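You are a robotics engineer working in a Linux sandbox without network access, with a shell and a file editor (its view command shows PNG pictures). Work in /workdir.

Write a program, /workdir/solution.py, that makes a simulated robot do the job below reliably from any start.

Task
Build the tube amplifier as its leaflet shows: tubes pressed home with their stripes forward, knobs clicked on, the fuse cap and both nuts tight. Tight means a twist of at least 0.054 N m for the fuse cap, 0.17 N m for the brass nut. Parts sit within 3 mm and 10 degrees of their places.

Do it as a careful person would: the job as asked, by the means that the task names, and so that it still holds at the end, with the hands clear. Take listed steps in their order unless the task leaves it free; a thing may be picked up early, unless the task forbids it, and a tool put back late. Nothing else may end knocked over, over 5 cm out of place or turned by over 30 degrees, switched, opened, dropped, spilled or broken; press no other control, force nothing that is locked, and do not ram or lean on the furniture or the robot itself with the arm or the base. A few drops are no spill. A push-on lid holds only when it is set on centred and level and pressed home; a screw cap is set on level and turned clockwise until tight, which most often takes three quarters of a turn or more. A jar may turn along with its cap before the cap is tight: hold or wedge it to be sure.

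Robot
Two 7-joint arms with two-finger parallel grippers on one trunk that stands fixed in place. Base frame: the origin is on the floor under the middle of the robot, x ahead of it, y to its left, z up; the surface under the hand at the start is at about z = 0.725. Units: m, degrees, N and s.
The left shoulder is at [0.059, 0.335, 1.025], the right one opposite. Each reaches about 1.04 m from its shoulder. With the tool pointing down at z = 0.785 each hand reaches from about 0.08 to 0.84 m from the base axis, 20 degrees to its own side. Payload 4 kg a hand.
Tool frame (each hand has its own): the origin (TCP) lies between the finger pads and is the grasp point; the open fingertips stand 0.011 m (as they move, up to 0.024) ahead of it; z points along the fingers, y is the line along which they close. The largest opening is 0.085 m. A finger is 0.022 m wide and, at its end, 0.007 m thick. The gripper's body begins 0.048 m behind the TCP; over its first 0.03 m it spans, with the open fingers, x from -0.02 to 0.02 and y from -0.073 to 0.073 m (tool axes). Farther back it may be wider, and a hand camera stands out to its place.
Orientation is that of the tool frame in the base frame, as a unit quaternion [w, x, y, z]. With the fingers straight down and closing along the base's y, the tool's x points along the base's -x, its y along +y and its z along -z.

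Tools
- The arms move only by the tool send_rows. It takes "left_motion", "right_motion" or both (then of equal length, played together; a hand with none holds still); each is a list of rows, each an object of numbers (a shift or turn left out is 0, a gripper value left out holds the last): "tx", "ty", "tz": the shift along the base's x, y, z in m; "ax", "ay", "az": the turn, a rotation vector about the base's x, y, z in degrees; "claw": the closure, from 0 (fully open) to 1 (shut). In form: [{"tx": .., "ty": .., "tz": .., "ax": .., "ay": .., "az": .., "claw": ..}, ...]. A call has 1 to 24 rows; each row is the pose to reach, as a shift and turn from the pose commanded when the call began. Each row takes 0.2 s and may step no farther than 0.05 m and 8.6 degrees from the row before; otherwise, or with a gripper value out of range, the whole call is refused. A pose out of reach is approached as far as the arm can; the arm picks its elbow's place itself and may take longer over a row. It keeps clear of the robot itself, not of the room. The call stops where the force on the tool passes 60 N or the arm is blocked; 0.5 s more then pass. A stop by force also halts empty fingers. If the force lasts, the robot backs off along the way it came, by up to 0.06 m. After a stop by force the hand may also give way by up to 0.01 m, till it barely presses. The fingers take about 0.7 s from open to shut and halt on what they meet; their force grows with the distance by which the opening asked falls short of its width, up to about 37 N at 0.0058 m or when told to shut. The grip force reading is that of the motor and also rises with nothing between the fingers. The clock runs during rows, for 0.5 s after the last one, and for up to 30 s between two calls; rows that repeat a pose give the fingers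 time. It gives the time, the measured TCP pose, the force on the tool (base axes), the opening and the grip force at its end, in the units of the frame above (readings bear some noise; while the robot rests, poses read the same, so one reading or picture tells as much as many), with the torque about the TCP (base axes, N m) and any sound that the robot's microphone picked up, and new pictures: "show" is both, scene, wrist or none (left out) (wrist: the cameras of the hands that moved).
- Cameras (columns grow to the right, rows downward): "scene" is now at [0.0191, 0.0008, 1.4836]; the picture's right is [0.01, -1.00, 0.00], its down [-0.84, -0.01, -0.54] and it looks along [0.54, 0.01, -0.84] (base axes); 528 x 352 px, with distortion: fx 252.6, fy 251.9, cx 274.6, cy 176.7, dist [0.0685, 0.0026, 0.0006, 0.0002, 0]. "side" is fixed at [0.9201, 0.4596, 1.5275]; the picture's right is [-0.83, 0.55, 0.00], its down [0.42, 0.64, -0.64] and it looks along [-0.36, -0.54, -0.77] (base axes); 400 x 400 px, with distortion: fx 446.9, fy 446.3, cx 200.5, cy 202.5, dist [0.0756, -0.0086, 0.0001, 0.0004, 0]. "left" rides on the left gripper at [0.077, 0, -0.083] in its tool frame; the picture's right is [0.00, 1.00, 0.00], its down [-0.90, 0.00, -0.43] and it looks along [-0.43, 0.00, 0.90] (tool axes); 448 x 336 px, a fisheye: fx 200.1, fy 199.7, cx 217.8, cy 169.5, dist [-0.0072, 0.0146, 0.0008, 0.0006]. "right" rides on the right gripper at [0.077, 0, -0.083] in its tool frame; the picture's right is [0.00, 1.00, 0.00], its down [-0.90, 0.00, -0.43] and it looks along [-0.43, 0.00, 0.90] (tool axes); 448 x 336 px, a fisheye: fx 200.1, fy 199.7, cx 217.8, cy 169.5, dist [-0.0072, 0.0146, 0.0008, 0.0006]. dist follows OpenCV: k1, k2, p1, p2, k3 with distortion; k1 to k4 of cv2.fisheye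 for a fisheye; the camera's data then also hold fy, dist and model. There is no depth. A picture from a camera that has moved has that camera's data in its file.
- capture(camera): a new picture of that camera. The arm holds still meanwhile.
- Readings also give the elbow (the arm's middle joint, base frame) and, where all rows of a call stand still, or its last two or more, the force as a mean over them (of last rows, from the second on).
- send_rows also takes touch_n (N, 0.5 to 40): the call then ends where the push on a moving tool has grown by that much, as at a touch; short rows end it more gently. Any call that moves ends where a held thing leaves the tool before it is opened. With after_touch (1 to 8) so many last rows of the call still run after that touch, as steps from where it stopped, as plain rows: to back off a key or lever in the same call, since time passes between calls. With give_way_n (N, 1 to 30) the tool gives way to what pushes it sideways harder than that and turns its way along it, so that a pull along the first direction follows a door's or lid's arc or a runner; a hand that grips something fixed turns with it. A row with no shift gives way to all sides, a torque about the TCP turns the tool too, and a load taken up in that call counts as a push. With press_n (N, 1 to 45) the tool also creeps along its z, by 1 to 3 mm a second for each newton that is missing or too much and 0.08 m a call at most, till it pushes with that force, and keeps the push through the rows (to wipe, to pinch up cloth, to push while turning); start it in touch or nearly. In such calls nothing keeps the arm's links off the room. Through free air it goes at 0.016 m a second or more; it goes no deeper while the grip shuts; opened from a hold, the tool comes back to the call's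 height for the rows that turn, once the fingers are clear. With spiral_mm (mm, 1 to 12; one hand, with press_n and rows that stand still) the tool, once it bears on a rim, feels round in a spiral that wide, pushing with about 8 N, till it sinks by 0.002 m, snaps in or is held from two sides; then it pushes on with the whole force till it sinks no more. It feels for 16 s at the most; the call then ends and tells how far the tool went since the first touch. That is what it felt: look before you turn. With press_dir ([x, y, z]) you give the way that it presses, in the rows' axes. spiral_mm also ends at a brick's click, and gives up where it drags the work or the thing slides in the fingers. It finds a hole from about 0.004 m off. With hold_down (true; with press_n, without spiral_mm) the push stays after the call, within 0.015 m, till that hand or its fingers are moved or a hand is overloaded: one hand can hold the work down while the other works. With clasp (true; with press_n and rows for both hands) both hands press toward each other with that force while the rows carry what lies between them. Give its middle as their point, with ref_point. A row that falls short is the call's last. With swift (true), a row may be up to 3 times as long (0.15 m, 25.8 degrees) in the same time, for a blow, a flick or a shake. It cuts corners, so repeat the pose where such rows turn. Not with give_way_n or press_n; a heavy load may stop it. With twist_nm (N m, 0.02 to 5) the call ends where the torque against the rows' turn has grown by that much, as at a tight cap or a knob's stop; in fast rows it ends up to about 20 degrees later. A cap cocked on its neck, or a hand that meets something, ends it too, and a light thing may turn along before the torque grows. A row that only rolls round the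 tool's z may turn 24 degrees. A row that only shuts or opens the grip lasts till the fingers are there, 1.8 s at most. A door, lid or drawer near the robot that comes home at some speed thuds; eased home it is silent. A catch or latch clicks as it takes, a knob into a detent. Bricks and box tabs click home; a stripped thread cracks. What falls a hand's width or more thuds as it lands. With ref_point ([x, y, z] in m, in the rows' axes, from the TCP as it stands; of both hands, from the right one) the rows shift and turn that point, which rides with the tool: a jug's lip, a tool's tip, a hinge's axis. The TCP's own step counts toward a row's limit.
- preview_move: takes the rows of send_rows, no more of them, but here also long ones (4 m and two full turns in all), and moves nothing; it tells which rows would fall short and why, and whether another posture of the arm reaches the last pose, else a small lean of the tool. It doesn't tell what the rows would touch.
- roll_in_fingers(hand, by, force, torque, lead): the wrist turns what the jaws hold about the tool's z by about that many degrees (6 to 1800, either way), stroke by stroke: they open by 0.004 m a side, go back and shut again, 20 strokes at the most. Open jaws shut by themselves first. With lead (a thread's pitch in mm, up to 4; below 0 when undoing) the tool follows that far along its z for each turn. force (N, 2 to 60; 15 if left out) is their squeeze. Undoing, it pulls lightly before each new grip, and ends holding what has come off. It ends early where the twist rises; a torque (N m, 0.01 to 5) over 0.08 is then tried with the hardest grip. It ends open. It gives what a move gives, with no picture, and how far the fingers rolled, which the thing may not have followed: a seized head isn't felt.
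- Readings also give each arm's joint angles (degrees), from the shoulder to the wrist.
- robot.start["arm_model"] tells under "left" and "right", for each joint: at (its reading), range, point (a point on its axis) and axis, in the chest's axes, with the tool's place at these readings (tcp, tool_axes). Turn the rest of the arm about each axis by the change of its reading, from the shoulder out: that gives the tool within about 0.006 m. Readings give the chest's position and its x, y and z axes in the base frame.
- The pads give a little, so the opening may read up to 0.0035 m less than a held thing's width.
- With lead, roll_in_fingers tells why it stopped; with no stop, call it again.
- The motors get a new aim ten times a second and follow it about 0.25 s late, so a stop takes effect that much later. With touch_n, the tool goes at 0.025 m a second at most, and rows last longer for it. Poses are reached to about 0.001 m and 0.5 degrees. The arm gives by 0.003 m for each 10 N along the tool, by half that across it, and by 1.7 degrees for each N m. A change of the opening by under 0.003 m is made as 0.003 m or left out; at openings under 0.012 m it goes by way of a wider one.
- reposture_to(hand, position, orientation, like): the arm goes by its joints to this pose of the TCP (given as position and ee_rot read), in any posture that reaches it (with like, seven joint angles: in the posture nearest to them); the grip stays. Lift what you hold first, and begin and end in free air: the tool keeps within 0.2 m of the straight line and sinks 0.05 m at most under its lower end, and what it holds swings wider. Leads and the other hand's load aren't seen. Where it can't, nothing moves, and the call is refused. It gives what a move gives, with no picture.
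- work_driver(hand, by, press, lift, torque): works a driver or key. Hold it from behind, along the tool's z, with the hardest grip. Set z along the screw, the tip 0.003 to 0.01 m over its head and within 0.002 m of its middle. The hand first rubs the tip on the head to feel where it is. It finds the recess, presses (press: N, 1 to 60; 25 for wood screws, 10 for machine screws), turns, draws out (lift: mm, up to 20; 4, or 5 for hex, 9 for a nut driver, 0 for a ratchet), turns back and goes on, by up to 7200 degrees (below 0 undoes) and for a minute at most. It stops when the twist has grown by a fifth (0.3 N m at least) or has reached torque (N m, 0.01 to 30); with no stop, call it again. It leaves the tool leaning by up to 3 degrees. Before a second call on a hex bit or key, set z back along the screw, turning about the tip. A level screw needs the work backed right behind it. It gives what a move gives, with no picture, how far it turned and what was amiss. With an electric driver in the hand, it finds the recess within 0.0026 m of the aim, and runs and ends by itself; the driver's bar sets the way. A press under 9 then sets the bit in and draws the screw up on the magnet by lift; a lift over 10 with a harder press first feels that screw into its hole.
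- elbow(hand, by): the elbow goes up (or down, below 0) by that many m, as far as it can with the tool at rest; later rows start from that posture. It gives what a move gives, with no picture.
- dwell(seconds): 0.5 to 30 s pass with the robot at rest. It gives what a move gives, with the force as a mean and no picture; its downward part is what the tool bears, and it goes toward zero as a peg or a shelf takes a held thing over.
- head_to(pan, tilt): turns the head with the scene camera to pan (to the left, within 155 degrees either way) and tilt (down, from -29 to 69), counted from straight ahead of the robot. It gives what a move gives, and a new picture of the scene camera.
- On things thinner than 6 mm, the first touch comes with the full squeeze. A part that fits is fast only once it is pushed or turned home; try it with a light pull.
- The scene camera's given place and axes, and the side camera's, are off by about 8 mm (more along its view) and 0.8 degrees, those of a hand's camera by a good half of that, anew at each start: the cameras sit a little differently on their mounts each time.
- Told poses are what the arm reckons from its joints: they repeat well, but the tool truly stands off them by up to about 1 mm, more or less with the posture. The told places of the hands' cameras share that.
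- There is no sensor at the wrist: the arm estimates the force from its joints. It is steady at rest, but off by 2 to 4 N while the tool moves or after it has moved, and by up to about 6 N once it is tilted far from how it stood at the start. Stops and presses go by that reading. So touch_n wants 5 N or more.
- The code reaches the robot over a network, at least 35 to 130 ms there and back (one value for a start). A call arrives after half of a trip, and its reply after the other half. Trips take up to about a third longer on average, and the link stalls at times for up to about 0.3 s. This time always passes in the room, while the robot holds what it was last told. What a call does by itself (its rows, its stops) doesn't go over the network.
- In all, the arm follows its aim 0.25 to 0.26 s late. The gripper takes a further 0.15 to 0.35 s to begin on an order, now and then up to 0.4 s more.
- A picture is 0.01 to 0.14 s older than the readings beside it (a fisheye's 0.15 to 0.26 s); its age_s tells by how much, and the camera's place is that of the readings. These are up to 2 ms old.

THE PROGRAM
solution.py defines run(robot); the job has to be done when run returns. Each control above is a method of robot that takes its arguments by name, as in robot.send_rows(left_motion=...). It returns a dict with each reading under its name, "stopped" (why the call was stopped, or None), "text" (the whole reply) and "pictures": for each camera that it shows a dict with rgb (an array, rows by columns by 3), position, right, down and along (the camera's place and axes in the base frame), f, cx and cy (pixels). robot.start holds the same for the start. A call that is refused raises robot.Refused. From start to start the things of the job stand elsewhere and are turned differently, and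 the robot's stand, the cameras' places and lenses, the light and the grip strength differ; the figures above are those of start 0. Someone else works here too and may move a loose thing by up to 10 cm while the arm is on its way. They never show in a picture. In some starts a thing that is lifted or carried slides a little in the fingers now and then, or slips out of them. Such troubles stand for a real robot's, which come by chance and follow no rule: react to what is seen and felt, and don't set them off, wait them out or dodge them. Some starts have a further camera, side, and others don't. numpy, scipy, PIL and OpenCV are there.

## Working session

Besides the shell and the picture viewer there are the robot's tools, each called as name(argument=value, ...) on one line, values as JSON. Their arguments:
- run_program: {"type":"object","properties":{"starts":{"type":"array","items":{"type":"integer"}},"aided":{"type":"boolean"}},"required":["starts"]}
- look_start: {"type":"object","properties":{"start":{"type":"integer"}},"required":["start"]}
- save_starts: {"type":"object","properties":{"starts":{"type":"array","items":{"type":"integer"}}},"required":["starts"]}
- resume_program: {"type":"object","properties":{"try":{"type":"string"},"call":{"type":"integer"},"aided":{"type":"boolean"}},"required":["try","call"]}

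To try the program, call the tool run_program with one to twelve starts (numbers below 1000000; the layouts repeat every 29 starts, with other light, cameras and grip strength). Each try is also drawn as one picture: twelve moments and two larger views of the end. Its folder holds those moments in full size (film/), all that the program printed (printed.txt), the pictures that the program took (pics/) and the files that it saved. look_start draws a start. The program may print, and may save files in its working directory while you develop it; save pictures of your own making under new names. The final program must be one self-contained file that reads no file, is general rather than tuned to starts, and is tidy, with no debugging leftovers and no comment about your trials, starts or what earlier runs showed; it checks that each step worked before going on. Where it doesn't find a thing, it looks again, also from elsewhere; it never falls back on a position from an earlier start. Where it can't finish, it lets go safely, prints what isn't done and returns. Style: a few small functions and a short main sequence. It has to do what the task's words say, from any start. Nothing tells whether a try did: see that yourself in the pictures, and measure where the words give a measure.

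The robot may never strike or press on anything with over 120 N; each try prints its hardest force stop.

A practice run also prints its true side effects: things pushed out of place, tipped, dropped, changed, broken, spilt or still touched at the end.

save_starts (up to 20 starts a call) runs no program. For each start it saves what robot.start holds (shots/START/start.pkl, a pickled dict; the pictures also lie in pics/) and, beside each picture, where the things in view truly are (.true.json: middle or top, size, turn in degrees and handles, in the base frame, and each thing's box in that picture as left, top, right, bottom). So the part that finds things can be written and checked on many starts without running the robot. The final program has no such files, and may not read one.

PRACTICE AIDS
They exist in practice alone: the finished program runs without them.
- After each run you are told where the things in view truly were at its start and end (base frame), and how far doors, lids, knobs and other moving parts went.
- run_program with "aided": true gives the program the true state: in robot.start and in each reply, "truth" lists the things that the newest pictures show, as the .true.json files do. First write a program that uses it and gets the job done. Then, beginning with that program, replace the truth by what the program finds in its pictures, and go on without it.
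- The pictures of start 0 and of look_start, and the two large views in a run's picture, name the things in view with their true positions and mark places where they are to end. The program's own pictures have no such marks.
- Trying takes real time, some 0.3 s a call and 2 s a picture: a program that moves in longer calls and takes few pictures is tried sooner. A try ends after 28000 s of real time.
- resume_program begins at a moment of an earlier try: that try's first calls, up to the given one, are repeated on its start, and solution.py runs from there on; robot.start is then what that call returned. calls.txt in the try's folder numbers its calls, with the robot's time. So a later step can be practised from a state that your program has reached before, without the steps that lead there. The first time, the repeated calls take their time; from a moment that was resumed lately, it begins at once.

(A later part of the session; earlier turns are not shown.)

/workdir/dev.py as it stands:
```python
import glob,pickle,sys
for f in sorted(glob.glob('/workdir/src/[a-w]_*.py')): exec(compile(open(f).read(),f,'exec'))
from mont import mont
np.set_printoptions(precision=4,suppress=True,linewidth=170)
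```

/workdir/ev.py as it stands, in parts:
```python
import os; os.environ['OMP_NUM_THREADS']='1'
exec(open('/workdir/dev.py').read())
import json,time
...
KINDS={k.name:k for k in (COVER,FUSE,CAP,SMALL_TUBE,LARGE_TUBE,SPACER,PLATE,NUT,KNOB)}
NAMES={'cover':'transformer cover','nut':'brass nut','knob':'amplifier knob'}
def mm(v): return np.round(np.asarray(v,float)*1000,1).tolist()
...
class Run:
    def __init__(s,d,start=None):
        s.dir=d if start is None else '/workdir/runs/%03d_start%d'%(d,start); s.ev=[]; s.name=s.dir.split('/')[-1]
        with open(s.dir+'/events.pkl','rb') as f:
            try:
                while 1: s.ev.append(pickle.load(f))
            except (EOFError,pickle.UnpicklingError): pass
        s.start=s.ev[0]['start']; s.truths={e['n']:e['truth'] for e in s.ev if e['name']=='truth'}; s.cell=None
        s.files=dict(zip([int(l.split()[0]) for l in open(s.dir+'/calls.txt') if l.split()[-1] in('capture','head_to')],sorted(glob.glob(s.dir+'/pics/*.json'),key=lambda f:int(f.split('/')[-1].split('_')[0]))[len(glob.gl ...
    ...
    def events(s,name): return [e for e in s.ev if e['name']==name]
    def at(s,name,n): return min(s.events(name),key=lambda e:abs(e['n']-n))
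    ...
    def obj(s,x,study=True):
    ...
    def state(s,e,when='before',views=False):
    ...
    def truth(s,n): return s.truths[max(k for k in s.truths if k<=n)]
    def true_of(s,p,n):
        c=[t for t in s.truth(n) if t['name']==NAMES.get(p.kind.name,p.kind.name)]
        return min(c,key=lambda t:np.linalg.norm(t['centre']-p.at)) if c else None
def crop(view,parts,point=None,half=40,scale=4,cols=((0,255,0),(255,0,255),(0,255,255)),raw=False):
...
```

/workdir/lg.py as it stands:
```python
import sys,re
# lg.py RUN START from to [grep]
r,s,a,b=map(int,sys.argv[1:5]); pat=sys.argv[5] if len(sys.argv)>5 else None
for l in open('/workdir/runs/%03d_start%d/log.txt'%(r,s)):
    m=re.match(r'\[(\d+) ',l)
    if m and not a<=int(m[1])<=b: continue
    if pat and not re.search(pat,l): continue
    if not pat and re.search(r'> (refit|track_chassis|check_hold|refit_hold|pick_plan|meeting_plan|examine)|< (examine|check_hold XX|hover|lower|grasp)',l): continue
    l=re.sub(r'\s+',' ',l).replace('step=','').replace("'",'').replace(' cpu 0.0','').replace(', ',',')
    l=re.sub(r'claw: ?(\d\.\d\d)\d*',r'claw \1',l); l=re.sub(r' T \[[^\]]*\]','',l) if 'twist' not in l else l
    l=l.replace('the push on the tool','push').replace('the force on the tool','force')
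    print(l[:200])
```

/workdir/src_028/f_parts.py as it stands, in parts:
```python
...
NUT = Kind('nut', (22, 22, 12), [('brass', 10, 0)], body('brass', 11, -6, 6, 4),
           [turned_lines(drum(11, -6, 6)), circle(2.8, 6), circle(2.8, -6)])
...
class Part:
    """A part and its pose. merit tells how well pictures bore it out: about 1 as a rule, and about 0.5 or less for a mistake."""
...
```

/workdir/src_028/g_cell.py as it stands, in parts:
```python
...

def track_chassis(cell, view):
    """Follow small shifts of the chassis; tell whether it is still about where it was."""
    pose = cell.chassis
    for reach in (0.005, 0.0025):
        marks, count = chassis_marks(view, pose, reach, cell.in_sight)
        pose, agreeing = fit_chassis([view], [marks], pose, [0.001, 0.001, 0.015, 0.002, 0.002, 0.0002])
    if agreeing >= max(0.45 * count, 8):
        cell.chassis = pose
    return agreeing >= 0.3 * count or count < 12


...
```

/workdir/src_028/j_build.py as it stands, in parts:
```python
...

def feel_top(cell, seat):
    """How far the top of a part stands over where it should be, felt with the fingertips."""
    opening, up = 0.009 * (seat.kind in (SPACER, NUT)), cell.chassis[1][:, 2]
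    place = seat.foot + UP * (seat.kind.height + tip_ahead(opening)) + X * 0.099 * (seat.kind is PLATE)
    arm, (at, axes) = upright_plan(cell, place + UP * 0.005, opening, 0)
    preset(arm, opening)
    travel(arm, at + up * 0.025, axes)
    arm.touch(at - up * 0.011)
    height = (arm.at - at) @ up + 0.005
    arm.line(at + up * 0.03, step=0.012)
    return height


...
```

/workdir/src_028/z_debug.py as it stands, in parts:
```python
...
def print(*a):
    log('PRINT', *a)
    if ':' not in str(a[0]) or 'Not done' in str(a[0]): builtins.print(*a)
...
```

```bash
cd /workdir; cat > t37.py <<'E'
from ev import *
for d in sorted(glob.glob('runs/02[2-8]_start*')):
    if not os.path.exists(d+'/events.pkl'): continue
    r=Run('/workdir/'+d); out=[]
    for e in r.events('insert'):
        if 'nut' in e['args'][1][1]:
            tr=[x for x in r.events('track_chassis') if e['n0']<=x['n']<=e['n']]; ft=[x for x in r.events('feel_top') if e['n0']<=x['n']<=e['n']]
            if tr:
                S=tr[-1]['after']; a=[a for a in S['arms'] if a['hold']][0]; at=a['aim'][0]+a['aim'][1]@a['hold'][2]
                t=r.true_of(Part(NUT,at,np.eye(3)),tr[-1]['n']); out.append('%s:%s%s'%(e['args'][1][1][0],t and t['tilt'],'(%.1f)'%(ft[-1]['result']*1000) if ft and 'result' in ft[-1] else ''))
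    print(d[5:].replace('start',''),*out[:4],end=' | ')
E
python t37.py
```

```text
(no output)
```

```bash
cd /workdir; cat > t38.py <<'E'
from ev import *
for d in sorted(glob.glob('runs/02[6-8]_start*')):
    r=Run('/workdir/'+d); out=[]
    for e in r.events('refit'):
        p=r.obj(e.get('result'))
        if p and p.kind is NUT and p.merit>0.6:
            t=r.true_of(p,e['n']); R=Rotation.from_euler('z',t['yaw'],degrees=True)
            out.append('%s'%t['tilt']+('@%d'%e['n'] if t['tilt']>100 else ''))
    if any(int(o.split('@')[0])>20 for o in out): print(d[5:].replace('start',''),*out[:6],end=' | ')
r=Run(28,128); print(); print([t for t in r.truth(1023) if t['name']=='brass nut'])
rows=[]
for run,s,n in ((28,128,1023),(28,128,1055),(28,128,850)):
    r=Run(run,s); e=r.at('refit',n); c=r.state(e); _,g,V=r.obj(e['args'],False); p=r.obj(e['result']); print(e['n'],p.kind.name,r.true_of(p,e['n'])['tilt'])
    rows.append(np.hstack([crop(v,[],p.at,25,7) for v in V]))
w=max(x.shape[1] for x in rows)
Image.fromarray(np.vstack([np.pad(x,((0,0),(0,w-x.shape[1]),(0,0))) for x in rows])).save('o.png')
E
python t38.py; python lg.py 28 128 835 900 '< refit|< pick_plan|PRINT|< track|> fit|! ' | cut -c1-200
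```

```text
026_39 37 0 35 0 | 026_44 0 32 0 | 026_46 0 34 0 | 026_54 0 42 90 0 | 026_57 0 39 0 48 89 | 027_102 0 31 0 | 027_104 0 34 0 | 027_110 0 29 0 | 027_112 0 46 90 90 0 | 027_116 0 39 90 0 | 027_47 0 30 0 | 027_56 0 0 29 0 | 027_57 0 38 0 | 028_123 0 51 0 0 | 028_128 0 0 180@1023 177@1055 177@1088 177@1121 | 
[{'name': 'brass nut', 'centre': [0.655, -0.218, 0.741], 'size': [0.022, 0.022, 0.012], 'yaw': -35.0, 'tilt': 180, 'foot_top_z': [0.735, 0.747]}, {'name': 'brass nut', 'centre': [0.432, -0.078, 0.808], 'size': [0.022, 0.022, 0.012], 'yaw': 113.0, 'tilt': 3, 'foot_top_z': [0.802, 0.815]}]
1023 nut 180
1055 nut 177
849 nut 0
[836 1722s] > fit left nut 
[849 1745s] < refit <nut [604.1,-191.8,739.9] tilt 0 m 1.06> cpu 0.8 err [0.1,0.2,-1.1] tilt 0/0 yaw 160/169.0 
[849 1745s] < pick_plan (right <hold nut top lean 0 at [0.0,0.0,22.7]> ([0.604,-0.192,0.763] z[-0.0,0.0,-1.0]) 0.042 False) cpu 6.0 
[857 1767s] ! hover Trouble(the nut slipped out of the fingers) 
[857 1767s] ! insert Trouble(the nut slipped out of the fingers) 
[857 1767s] PRINT left nut: the nut slipped out of the fingers 
[868 1784s] < refit <nut [595.8,-163.8,746.3] tilt 87 m 0.06> cpu 0.7 err [-58.2,54.2,5.3] tilt 87/180 yaw 140/-35.0 
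[879 1805s] < refit <nut [770.9,-185.6,739.9] tilt 2 m 0.98> cpu 0.5 err [0.9,0.4,-1.1] tilt 2/0 yaw -96/168.0 
[879 1805s] < pick_plan (right <hold nut top lean 10 at [0.0,0.0,25.2]> ([0.767,-0.187,0.765] z[0.16,0.06,-0.99]) 0.042 False) cpu 9.2 
[889 1833s] < track_chassis True cpu 0.2 (chassis err [-0.2,0.8,-0.5] yaw 34.5/35.0 tilt 2.9/3,[<hold nut top lean 10 at [0.2,0.0,24.8]> err [0.7,0.6,-0.5] tilt 3/3 yaw -130/134.0]) 
```

View /workdir/o.png

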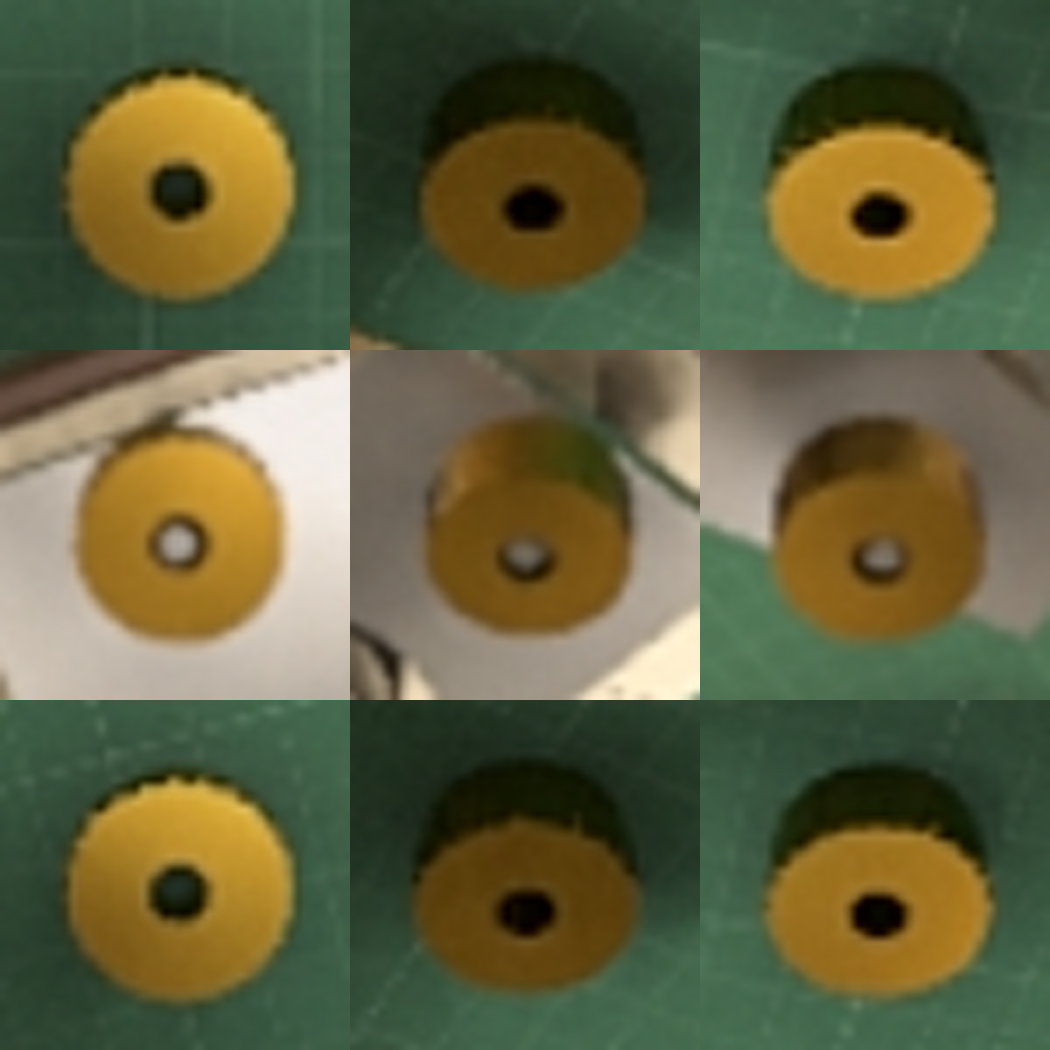

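```bash
cd /workdir && wc -l src/*.py && cat src/j_build.py
```

```text
    69 src/a_core.py
    48 src/b_view.py
   198 src/c_arm.py
   130 src/d_chassis.py
   205 src/e_space.py
   406 src/f_parts.py
   313 src/g_cell.py
   218 src/h_hold.py
   222 src/i_handle.py
   245 src/j_build.py
    13 src/x_all.py
    53 src/x_collect.py
    41 src/x_e2.py
    29 src/x_explore.py
    99 src/x_mech.py
    16 src/x_settle.py
    10 src/x_spin.py
    74 src/y_helpers.py
   114 src/z_debug.py
  2503 total


SEATS = ([Seat(COVER, 'cover', TRANSFORMER, 0, 0.034), Seat(FUSE, 'fuse', FUSE_HOLDER, 0, 0.022),
          Seat(CAP, 'fuse cap', FUSE_HOLDER, 0.0161, 0.032, 0.0026)]
         + [Seat(SMALL_TUBE, f'{name} small tube', SOCKETS[i], 0.002, 0.014) for name, i in (('left', 1), ('right', 2))]
         + [Seat(LARGE_TUBE, f'{name} large tube', SOCKETS[i], 0.002, 0.014) for name, i in (('left', 0), ('right', 3))]
         + [Seat(SPACER, f'{name} spacer', stud, 0, 0.051) for name, stud in zip(('left', 'right'), STUDS)]
         + [Seat(PLATE, 'guard plate', np.zeros(3), 0.034, 0.099)]
         + [Seat(NUT, f'{name} nut', stud, 0.039, 0.051, 0.006) for name, stud in zip(('left', 'right'), STUDS)]
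         + [Seat(KNOB, f'{name} knob', shaft, 0.0035, 0.013) for name, shaft in zip(('left', 'middle', 'right'), SHAFTS)])
# For what is screwed on: its turns, the twist to stop at, and how far the grip is asked to give.
THREADS = {CAP: (2, 0.18, 0.0048), NUT: (6, 0.25, 0.01)}


def find_chassis_again(arm):
    overview(arm.cell)
    if not place_chassis(arm.cell, [view for view, _, _ in view_chassis(arm.cell, [arm])]):
        raise Trouble('the chassis was not found again')


def hover(arm, seat):
    """Bring the part to just over its seat, checking that the chassis is still where it was."""
    cell = arm.cell
    for found_anew in (False, True):
        _, spin = seat_plan(arm, arm.hold, seat)
        if spin is None:
            raise Trouble(f'the {seat.name} cannot be brought over its place')
        at, axes = arm.hold.tool_for(seat.part(spin).moved(cell.chassis))
        travel(arm, at + UP * (seat.drop + 0.015), axes)
        if track_chassis(cell, arm.capture()) or found_anew:
            break
        find_chassis_again(arm.other)
    at, axes = arm.hold.tool_for(seat.part(spin).moved(cell.chassis))
    arm.line(at + cell.chassis[1][:, 2] * (seat.drop + 0.006), axes, step=0.005)


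def gap(arm, seat):
    """How far the held part is over its seat."""
    part = arm.hold.moved((arm.at, arm.axes)).moved(inverse(*arm.cell.chassis))
    return (part.at - seat.part().at)[2] - seat.thread


def press(arm, poses, force, **options):
    return arm.send(poses, press_n=force, press_dir=list(-arm.cell.chassis[1][:, 2]), **options)


def find_keyway(arm, seat, widely):
    """Turn a tube to and fro on its socket until its key drops in. After a small turn it is turned back to where
    its stripe is forward, after a large one on towards the middle of the keyway."""
    def swivel(degrees):
        at, axes = arm.aim
        middle, R = at + axes @ arm.hold.at, turn(arm.cell.chassis[1][:, 2], degrees)
        press(arm, [(middle + R @ (at - middle), R @ axes)] * 4, 8)

    turned = 0
    for step in [0, 0, 6, -12, 6] + widely * ([6] * 4 + [-6] * 8 + [6] * 4):
        swivel(step)
        turned += step
        if gap(arm, seat) < 0.005:
            return swivel(step if abs(turned) > 6 else -turned)


def lower(arm, seat):
    """Lower the part on to its seat, feeling for the way in where it meets a rim."""
    up, slack = arm.cell.chassis[1][:, 2], 0.0012 if seat.kind in THREADS else 0.003
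    for attempt in range(4):
        arm.line(arm.aim[0] - up * (max(gap(arm, seat), 0) + 0.003), step=0.004, touch_n=6)
        if gap(arm, seat) < slack + 0.001 * attempt:
            return
        if seat.kind in TUBES and (gap(arm, seat) < 0.0105) != attempt % 2:
            find_keyway(arm, seat, attempt > 1)
        else:
            press(arm, [arm.aim] * 4, 9, spiral_mm=3 + attempt)
        arm.ease()
        if gap(arm, seat) < (slack + 0.001 if seat.kind in FASTENED else 0.012):
            return
    raise Trouble(f'the {seat.name} does not go on to its place')


def press_home(arm, snaps):
    """Press ever harder until a snap is heard; tell whether it was."""
    for force in (18, 24, 30):
        if arm.cell.snaps == snaps:
            press(arm, [arm.aim] * 6, force)
    arm.ease()
    return arm.cell.snaps > snaps


def press_on_top(arm, seat, snaps):
    """Press a part home with closed fingertips."""
    top = seat.part().moved(arm.cell.chassis).at + UP * seat.kind.height / 2
    arm.set_opening(0)
    at = top - arm.aim[1][:, 2] * tip_ahead(0)
    arm.line(at + UP * 0.012, step=0.01)
    home = arm.touch(at - UP * 0.008) and press_home(arm, snaps)
    arm.line(at + UP * 0.03, step=0.01)
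    return home


def upright_plan(cell, place, opening, sweep):
    """The arm and the tool's pose, upright on the chassis with the TCP at a place of it, with room to roll by the sweep."""
    at, up, solids = cell.chassis[0] + cell.chassis[1] @ place, cell.chassis[1][:, 2], cell.obstacles()

    def poses(azimuth):
        return [(at, cell.chassis[1] @ down(azimuth + turned)) for turned in range(0, -sweep - 1, -30)]

    choices = [(max(stretch(arm, pose, 0.03 * up) for pose in poses(azimuth)) + 0.3 * (arm.at[2] > 0.92), arm, azimuth)
               for arm in cell.arms for azimuth in range(0, 360, 15)]
    _, best = cheapest(choices, lambda _, azimuth: max(crowding(pose, opening, 0.03 * up, solids) for pose in poses(azimuth)))
    if not best:
        raise Trouble('no room for an upright hand')
    return best[0], poses(best[1])[0]


def feel_top(cell, seat):
    """How far the top of a part stands over where it should be, felt with the fingertips."""
    opening, up = 0.009 * (seat.kind in (SPACER, NUT)), cell.chassis[1][:, 2]
    place = seat.foot + UP * (seat.kind.height + tip_ahead(opening)) + X * 0.099 * (seat.kind is PLATE)
    arm, (at, axes) = upright_plan(cell, place + UP * 0.005, opening, 0)
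    preset(arm, opening)
    travel(arm, at + up * 0.025, axes)
    arm.touch(at - up * 0.011)
    height = (arm.at - at) @ up + 0.005
    arm.line(at + up * 0.03, step=0.012)
    return height


def insert(arm, seat):
    """Set the held part on its seat; press it home if it snaps, else feel whether it is down."""
    cell, snaps, snapping = arm.cell, arm.cell.snaps, seat.kind in TUBES + (KNOB,)
    hover(arm, seat)
    if seat.kind in TUBES and abs(arm.opening - arm.hold.width) > 0.00015 and cell.troubles < 2:
        raise Trouble(f'the {seat.name} has shifted in the fingers')
    lower(arm, seat)
    home = snapping and press_home(arm, snaps)
    let_go(arm, 0.006, cell.chassis[1][:, 2] * np.linalg.norm(way_out(arm.hold, arm.axes)))
    cell.unsure = seat
    if not (home or (press_on_top(arm, seat, snaps) if snapping else abs(feel_top(cell, seat) - seat.thread) < 0.004)):
        raise Trouble(f'the {seat.name} is not home')


def screw(cell, seat):
    """Screw a part down by quarter turns until the twist stops several in a row, more of them if that comes early."""
    turns, twist, give = THREADS[seat.kind]
    hold, up = holds(seat.kind)[0][1], cell.chassis[1][:, 2]
    opening, lowest = hold.width + 0.009, seat.foot + UP * (tip_ahead(hold.width) + 0.002 + 0.004 * (seat.kind is CAP))
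    arm, (at, axes) = upright_plan(cell, lowest, opening, 90)
    preset(arm, opening)
    travel(arm, at + up * 0.035, axes)
    arm.line(at + up * seat.thread, step=0.005, touch_n=6)
    done, stops, tight = 0, 0, False
    while not tight and done < turns + 3 and abs(arm.set_opening(hold.width - give) - hold.width) < 0.003:
        end = at + up * (seat.thread * max(1 - (done + 0.25) / turns, 0) - 0.001), turn(up, -90) @ axes
        stopped = arm.play(straight(arm.aim, end, turn_step=10), twist_nm=twist)
        turned = angle_between(arm.axes[:, 0], axes[:, 0])
        done, stops = done + turned / 360, stops + 1 if stopped and (turned < 50 or not stops) else 0
        tight = stops >= (2 if done > turns - 0.1 else 4)
        at = at + (arm.at - at) * [0.5, 0.5, 0]
        arm.set_opening(opening)
        if not tight:
            arm.play(straight(arm.aim, (at + up * seat.thread * max(1 - done / turns, 0), axes), turn_step=22.5))
    arm.set_opening(opening)
    arm.line(arm.aim[0] + up * 0.035, step=0.012)
    return tight


def tighten(cell, seat):
    for _ in range(3):
        if screw(cell, seat) and feel_top(cell, seat) < 0.0025:
            return
    raise Trouble(f'the {seat.name} did not get tight')


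def recover(cell, keep=()):
    """Free the hands of all but the kinds to keep, and note where a lost part is to be looked for."""
    for arm in cell.arms:
        if arm.hold and arm.opening < 0.6 * arm.hold.width:
            lost, arm.hold = arm.hold.moved((arm.at, arm.axes)), None
            lost.at[2] -= min(floor.distance(lost.at) for floor in cell.floors()) - lost.kind.width / 2
            cell.parts.append(Part(lost.kind, lost.at, np.eye(3), 2))
            cell.strayed.add(lost.kind)
        arm.ease()
        if arm.at[2] < 0.9:
            arm.line(arm.aim[0] + UP * 0.04, step=0.01)
    if cell.unsure:
        part, cell.unsure = cell.unsure.part().moved(cell.chassis), None
        cell.parts.append(Part(part.kind, part.at, part.axes, 2))
        cell.strayed.add(part.kind)
    for arm in cell.arms:
        if arm.hold and arm.hold.kind not in keep:
            put_down(arm)


def mount_part(cell, seat):
    """Bring a part to a seat; tell whether one is there now."""
    try:
        arm = fetch(cell, seat)
    except Fast:
        return True
    if arm:
        insert(arm, seat)
    return bool(arm)


def fit(cell, seat):
    """Bring a part to a seat and make it fast there; tell whether that was done."""
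    cell.troubles = 0
    for _ in range(12):
        try:
            if cell.troubles:
                recover(cell, TUBES if cell.troubles % 3 else ())
            if mount_part(cell, seat):
                if seat.kind in THREADS:
                    tighten(cell, seat)
                return True
        except (Trouble, cell.robot.Refused) as trouble:
            print(f'{seat.name}: {trouble}')
            cell.troubles += 1
    return False


def get_ready(cell):
    """Find the chassis, the mat and the parts, with a second and a third look where the first fails."""
    for attempt in range(3):
        try:
            return take_stock(cell, calibrate(cell, attempt))
        except Trouble as trouble:
            print(f'looking round: {trouble}')
    raise Trouble('the work was not found')


def run(robot):
    cell = Cell(robot, SEATS)
    try:
        get_ready(cell)
        while cell.seats and fit(cell, cell.seats[0]):
            seat, cell.unsure = cell.seats.pop(0), None
            cell.fitted += seat.solids()
            cell.parts = [part for part in cell.parts if cell.wanted(part.kind)]
        recover(cell)
        for arm in cell.arms:
            park(arm)
    except (Trouble, robot.Refused) as trouble:
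        print(trouble)
    print('Not done: ' + ', '.join(seat.name for seat in cell.seats) if cell.seats else 'The amplifier is built.')
```

```bash
cd /workdir && cat src/i_handle.py
```

```text
def close_on(arm, hold):
    """Shut the fingers; tell whether they meet something of the right width."""
    return -0.0035 < arm.set_opening(0) - hold.width < 0.003


def let_go(arm, play, way):
    """Open the fingers by so much and take them away."""
    opening, arm.hold = arm.opening, None
    arm.set_opening(opening + play)
    arm.line(arm.aim[0] + way, step=0.015)


def resists(arm):
    """Whether what the fingers hold resists a light pull."""
    at, before = arm.aim[0], arm.reading('contact_force')[2]
    arm.line(at + UP * 0.005, step=0.002)
    pull = before - arm.reading('contact_force')[2]
    if pull > 7:
        arm.line(at, step=0.002)
    return pull > 7


def grasp(arm, part, hold, pose, opening, seat):
    """Take a part and lift it. The grip counts as failed until the fingers hold it."""
    cell, way = arm.cell, way_out(hold, pose[1])
    cell.failed_grips.append((part.at, pose[1]))
    preset(arm, opening)
    travel(arm, pose[0] + way, pose[1])
    if len(cell.failures(part)) == 1 and rated(part.kind, part.at, part.axes, [picture(arm)]).merit < 0.28 * min(part.merit, 1):
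        raise Trouble(f'the {part.kind.name} is no longer where it was')
    for _ in range(2):
        if arm.line(*pose, step=0.005, touch_n=6):
            arm.line(arm.aim[0] + 0.001 * unit(way))
        if np.linalg.norm(arm.at - pose[0]) < 0.0045:
            break
    short = arm.axes.T @ (pose[0] - arm.at) * [1, 0, 1]
    if np.linalg.norm(short) > 0.0045 or not close_on(arm, hold):
        arm.set_opening(opening)
        arm.line(pose[0] + way, step=0.015)
        raise Trouble(f'the grip on the {part.kind.name} failed')
    cell.failed_grips.pop()
    cell.parts.remove(part)
    arm.hold, arm.source = hold.posed(hold.at + short, hold.axes), pose
    if apart(part.at, seat.part().moved(cell.chassis).at) < 0.005 and part.kind in FASTENED and resists(arm):
        let_go(arm, opening - hold.width, way)
        raise Fast
    arm.line(arm.aim[0] + UP * 0.03, step=0.008)


def put_down(arm):
    """Lay what the hand holds on the bare table, or else where it came from."""
    pose = table_plan(arm, arm.hold, free_spots(arm.cell, 2))[1] or table_plan(arm, arm.hold, free_spots(arm.cell, 8))[1] or arm.source
    if not pose:
        raise Trouble(f'no place to lay the {arm.hold.kind.name} down')
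    travel(arm, pose[0] + UP * 0.022, pose[1])
    for _ in range(2):
        if arm.at[2] > pose[0][2] + 0.0015:
            arm.line(pose[0] - UP * 0.004, step=0.003, touch_n=6)
    part, way = arm.hold.moved((arm.at, arm.axes)), way_out(arm.hold, pose[1])
    part.merit = 2
    arm.cell.parts.append(part)
    let_go(arm, 0.014, way)


def refit_hold(arm, views, shift, twist):
    """The hold as views (in the tool's frame) show it: the part may lie anyhow between the fingers' faces."""
    hold, kind = arm.hold, arm.hold.kind
    size = np.sqrt(kind.size.max() * kind.width) * 1000

    def score(places, frames):
        strayed = np.linalg.norm(places - hold.at, axis=1) / shift + np.degrees(np.linalg.norm(frames[:, :, 2] - hold.axes[:, 2], axis=1)) / twist
        return (colour_match(kind, places, frames, views)[0] / size ** 2 + edge_match(kind, places, frames, views)[0] / size
                - 0.03 * strayed)

    places, frames = evolve(score, hold.at[None], hold.axes[None], np.array([shift, 0, shift]), [0, twist, 0], 7, 1)
    return hold.posed(places[0], frames[0])


def in_tool(arm, view):
    return view.moved(inverse(arm.at, arm.axes))


def hands_gap(hold, theirs, opening):
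    """The least gap between a hand with one hold on a part and the other hand on its way to another."""
    at, axes = theirs.tool_for(hold)
    own = hand_balls(hold.width + 0.016)
    other = np.vstack([placed(hand_balls(opening), at - back * axes[:, 2], axes) for back in (0, 0.02, 0.05)])
    return np.min(np.linalg.norm(own[:, None, :3] - other[:, :3], axis=2) - own[:, 3:] - other[:, 3])


def meeting_plan(arm, offers):
    """Of the offers (cost, hold for the other hand) the best, and where the tube should be held out for it."""
    hold, other, solids = arm.hold, arm.other, arm.cell.in_the_way()
    towards = other.side if hold.style == 'base' else arm.side
    places = []
    for x, z, azimuth, rise, spin in product((0.33, 0.39, 0.45), (0.83, 0.88, 0.94), (55, 80, 105, 130), (15, 35, 55), range(0, 360, 20)):
        axes = frame(heading(azimuth * towards) + UP * np.tan(np.radians(rise)), UP) @ turn(UP, spin)
        tube = Part(hold.kind, np.array([x, 0, z]), axes)
        pose = hold.tool_for(tube)
        if pose[1][2, 2] < -0.3 and (strain := arm.strain(*pose)) < 1:
            places.append((strain + (z - 0.83) / 0.08 + (1 + pose[1][2, 2]) ** 2 + arm.cell.troubles * arm.cell.random.random(), tube))

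    def hindrance(theirs, tube):
        own, pose = hold.tool_for(tube), theirs.tool_for(tube)
        rolls = [(own[0], own[1] @ turn(UP, roll)) for roll in range(0, 360, 60 if hold.style == 'top' else 360)]
        poses = [(pose[0] - back * pose[1][:, 2], pose[1]) for back in (0, 0.08)]
        strain = np.inf if pose[1][2, 2] > -0.3 else max(other.strain(*each) for each in poses) + (1 + pose[1][2, 2]) ** 2
        if theirs.style == 'top':
            rolls += [(pose[0], pose[1] @ turn(UP, roll)) for roll in range(60, 360, 60)]
        return strain if strain > 3 or clearances(hand_balls(0.06), rolls + poses, solids).min() > 0.015 else np.inf

    @cache
    def place_for(theirs):
        if hands_gap(hold, theirs, theirs.width + 0.024) < 0.003:
            return np.inf, None
        return cheapest(places, lambda tube: hindrance(theirs, tube))

    least = min([cost for cost, _ in places], default=0)
    _, best = cheapest([(cost + least, theirs) for cost, theirs in offers], lambda theirs: max(place_for(theirs)[0] - least - 0.4, 0))
    if not best:
        raise Trouble(f'the hands cannot meet with the {hold.kind.name}')
    return best[0], place_for(best[0])[1][0]


def meet(arm, offers):
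    """Hold the tube out, and bring the other hand to just short of the best of the offered holds."""
    theirs, tube = meeting_plan(arm, offers)
    travel(arm, *arm.hold.tool_for(tube))
    preset(arm.other, theirs.width + 0.024)
    at, axes = theirs.tool_for(tube)
    travel(arm.other, at - 0.08 * axes[:, 2], axes, alone=False)
    return theirs


def hand_over(giver, theirs):
    taker = giver.other
    giver.hold = refit_hold(giver, [in_tool(giver, picture(arm)) for arm in (giver, taker)], 0.004, 12)
    at, axes = theirs.tool_for(giver.hold.moved((giver.at, giver.axes)))
    if taker.strain(at, axes) == np.inf or angle_between(axes[:, 2], taker.axes[:, 2]) > 20:
        return giver
    taker.line(at - 0.07 * axes[:, 2], axes, step=0.015)
    taker.line(at, step=0.005, touch_n=8)
    if np.linalg.norm(taker.at - at) > 0.004 or not close_on(taker, theirs):
        taker.set_opening(theirs.width + 0.024)
        taker.line(at - 0.08 * axes[:, 2], step=0.015)
        raise Trouble(f'the {theirs.kind.name} could not be handed over')
    taker.hold, taker.source = theirs, None
    let_go(giver, 0.016, -0.08 * giver.axes[:, 2])
    return taker


def stripe_shows(tube, view):
    """For every other degree round a tube's base, how much of a light streak a view shows there and how well it sees;
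    and which of these places faces the camera."""
    normals = np.array([heading(angle) for angle in range(0, 360, 2)]) @ tube.axes.T
    grid = tube.at + 0.0155 * normals + (np.linspace(0.016, 0.028, 9) - tube.kind.height / 2)[:, None, None] * tube.axes[:, 2]
    light = np.median(view.sample(grid)[..., 1], 0) / 255
    facing = np.sum(unit(view.pose()[0] - grid[4]) * normals, 1)
    sight = np.clip(facing - 0.4, 0, 0.3) * view.sample(grid, view.clear).mean(0)
    return np.maximum(light - np.maximum(np.roll(light, 6), np.roll(light, -6)), 0), sight, facing.argmax()


def stripe_angle(tube, views):
    """Where round a tube its stripe is. The stripe turns with the tube, while a shine stays with the camera."""
    streaks, sights, fronts = map(np.array, zip(*[stripe_shows(polish(tube, [view], 0.0008), view) for view in views]))
    streaks = ndimage.gaussian_filter1d(streaks, 1, mode='wrap')
    shine = np.median([np.roll(streak, -i) for streak, i in zip(ndimage.maximum_filter1d(streaks, 9, mode='wrap'), fronts)], 0)
    streaks = np.maximum(streaks - [np.roll(shine, i) for i in fronts], 0)
    twice = np.sort(ndimage.maximum_filter1d(streaks, 5, mode='wrap') * (sights > 0.02), 0)[-2]
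    score = (streaks * sights).sum(0) / (sights.sum(0) + 0.05) + 0.5 * twice
    if score.max() < 0.08:
        raise Trouble(f'the stripe of the {tube.kind.name} was not seen')
    return 2 * score.argmax()


def read_stripe(arm):
    """Turn the tube before the other hand's camera, to learn how it is held and where its stripe is."""
    roll = arm.side * arm.joints_for(*arm.aim)[0][6]
    (at, axes), opening, views = arm.aim, arm.opening, []
    for wanted in np.arange(-150, 151, 50) * (-1 if roll > 0 else 1):
        arm.glide(arm.swing(arm.aim, (at, axes @ turn(UP, wanted - roll))))
        views.append(in_tool(arm, picture(arm.other)))
    arm.hold = refit_hold(arm, views, 0.003, 6)
    arm.hold = arm.hold.spun(stripe_angle(arm.hold, views) + 90)
    arm.hold.width = opening


def pass_tube(arm, seat):
    """Pass a tube between the hands until one holds it so that it can go in with its stripe forward."""
    prospects, known, met = Prospects(arm.cell, seat), False, False
    for _ in range(7):
        if arm.hold.style == 'base':
            offers = [(cost + prospects.direct(arm.other, each), each) for cost, hold in holds(seat.kind) if hold.style == 'top'
                      for each in spins(hold)]
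            offers = offers if known else [(abs(each.lean) / 10, each) for _, each in offers if abs(each.lean) < 15]
        else:
            offers = [(abs(hold.lean - 90) / 30, each) for cost, hold in holds(seat.kind)
                      if hold.style == 'base' and cost == 0 and 65 < hold.lean < 115 for each in spins(hold)[::2]]
        if arm.hold.style == 'top':
            tube = arm.hold.moved(arm.aim)
            if not met or angle_between(arm.other.at + arm.other.axes @ CAMERA_AT - tube.at, tube.axes[:, 2]) > 115:
                meet(arm, offers)
            read_stripe(arm)
            known = True
            if prospects.direct(arm, arm.hold) < prospects.least[arm] + 1.5:
                return arm
        arm, met = hand_over(arm, meet(arm, offers)), True
    raise Trouble(f'no good hold on the {seat.kind.name}')


def fetch(cell, seat):
    """The arm that has taken a part for this seat; none if the part first had to be laid down anew."""
    arm = next((arm for arm in cell.arms if arm.hold), None)
    if not arm:
        part, views = locate(cell, seat.kind)
        arm, hold, pose, opening, staged = pick_plan(cell, part, views, seat)
        grasp(arm, part, hold, pose, opening, seat)
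        if staged:
            return put_down(arm)
    return pass_tube(arm, seat) if seat.kind in TUBES else arm
```

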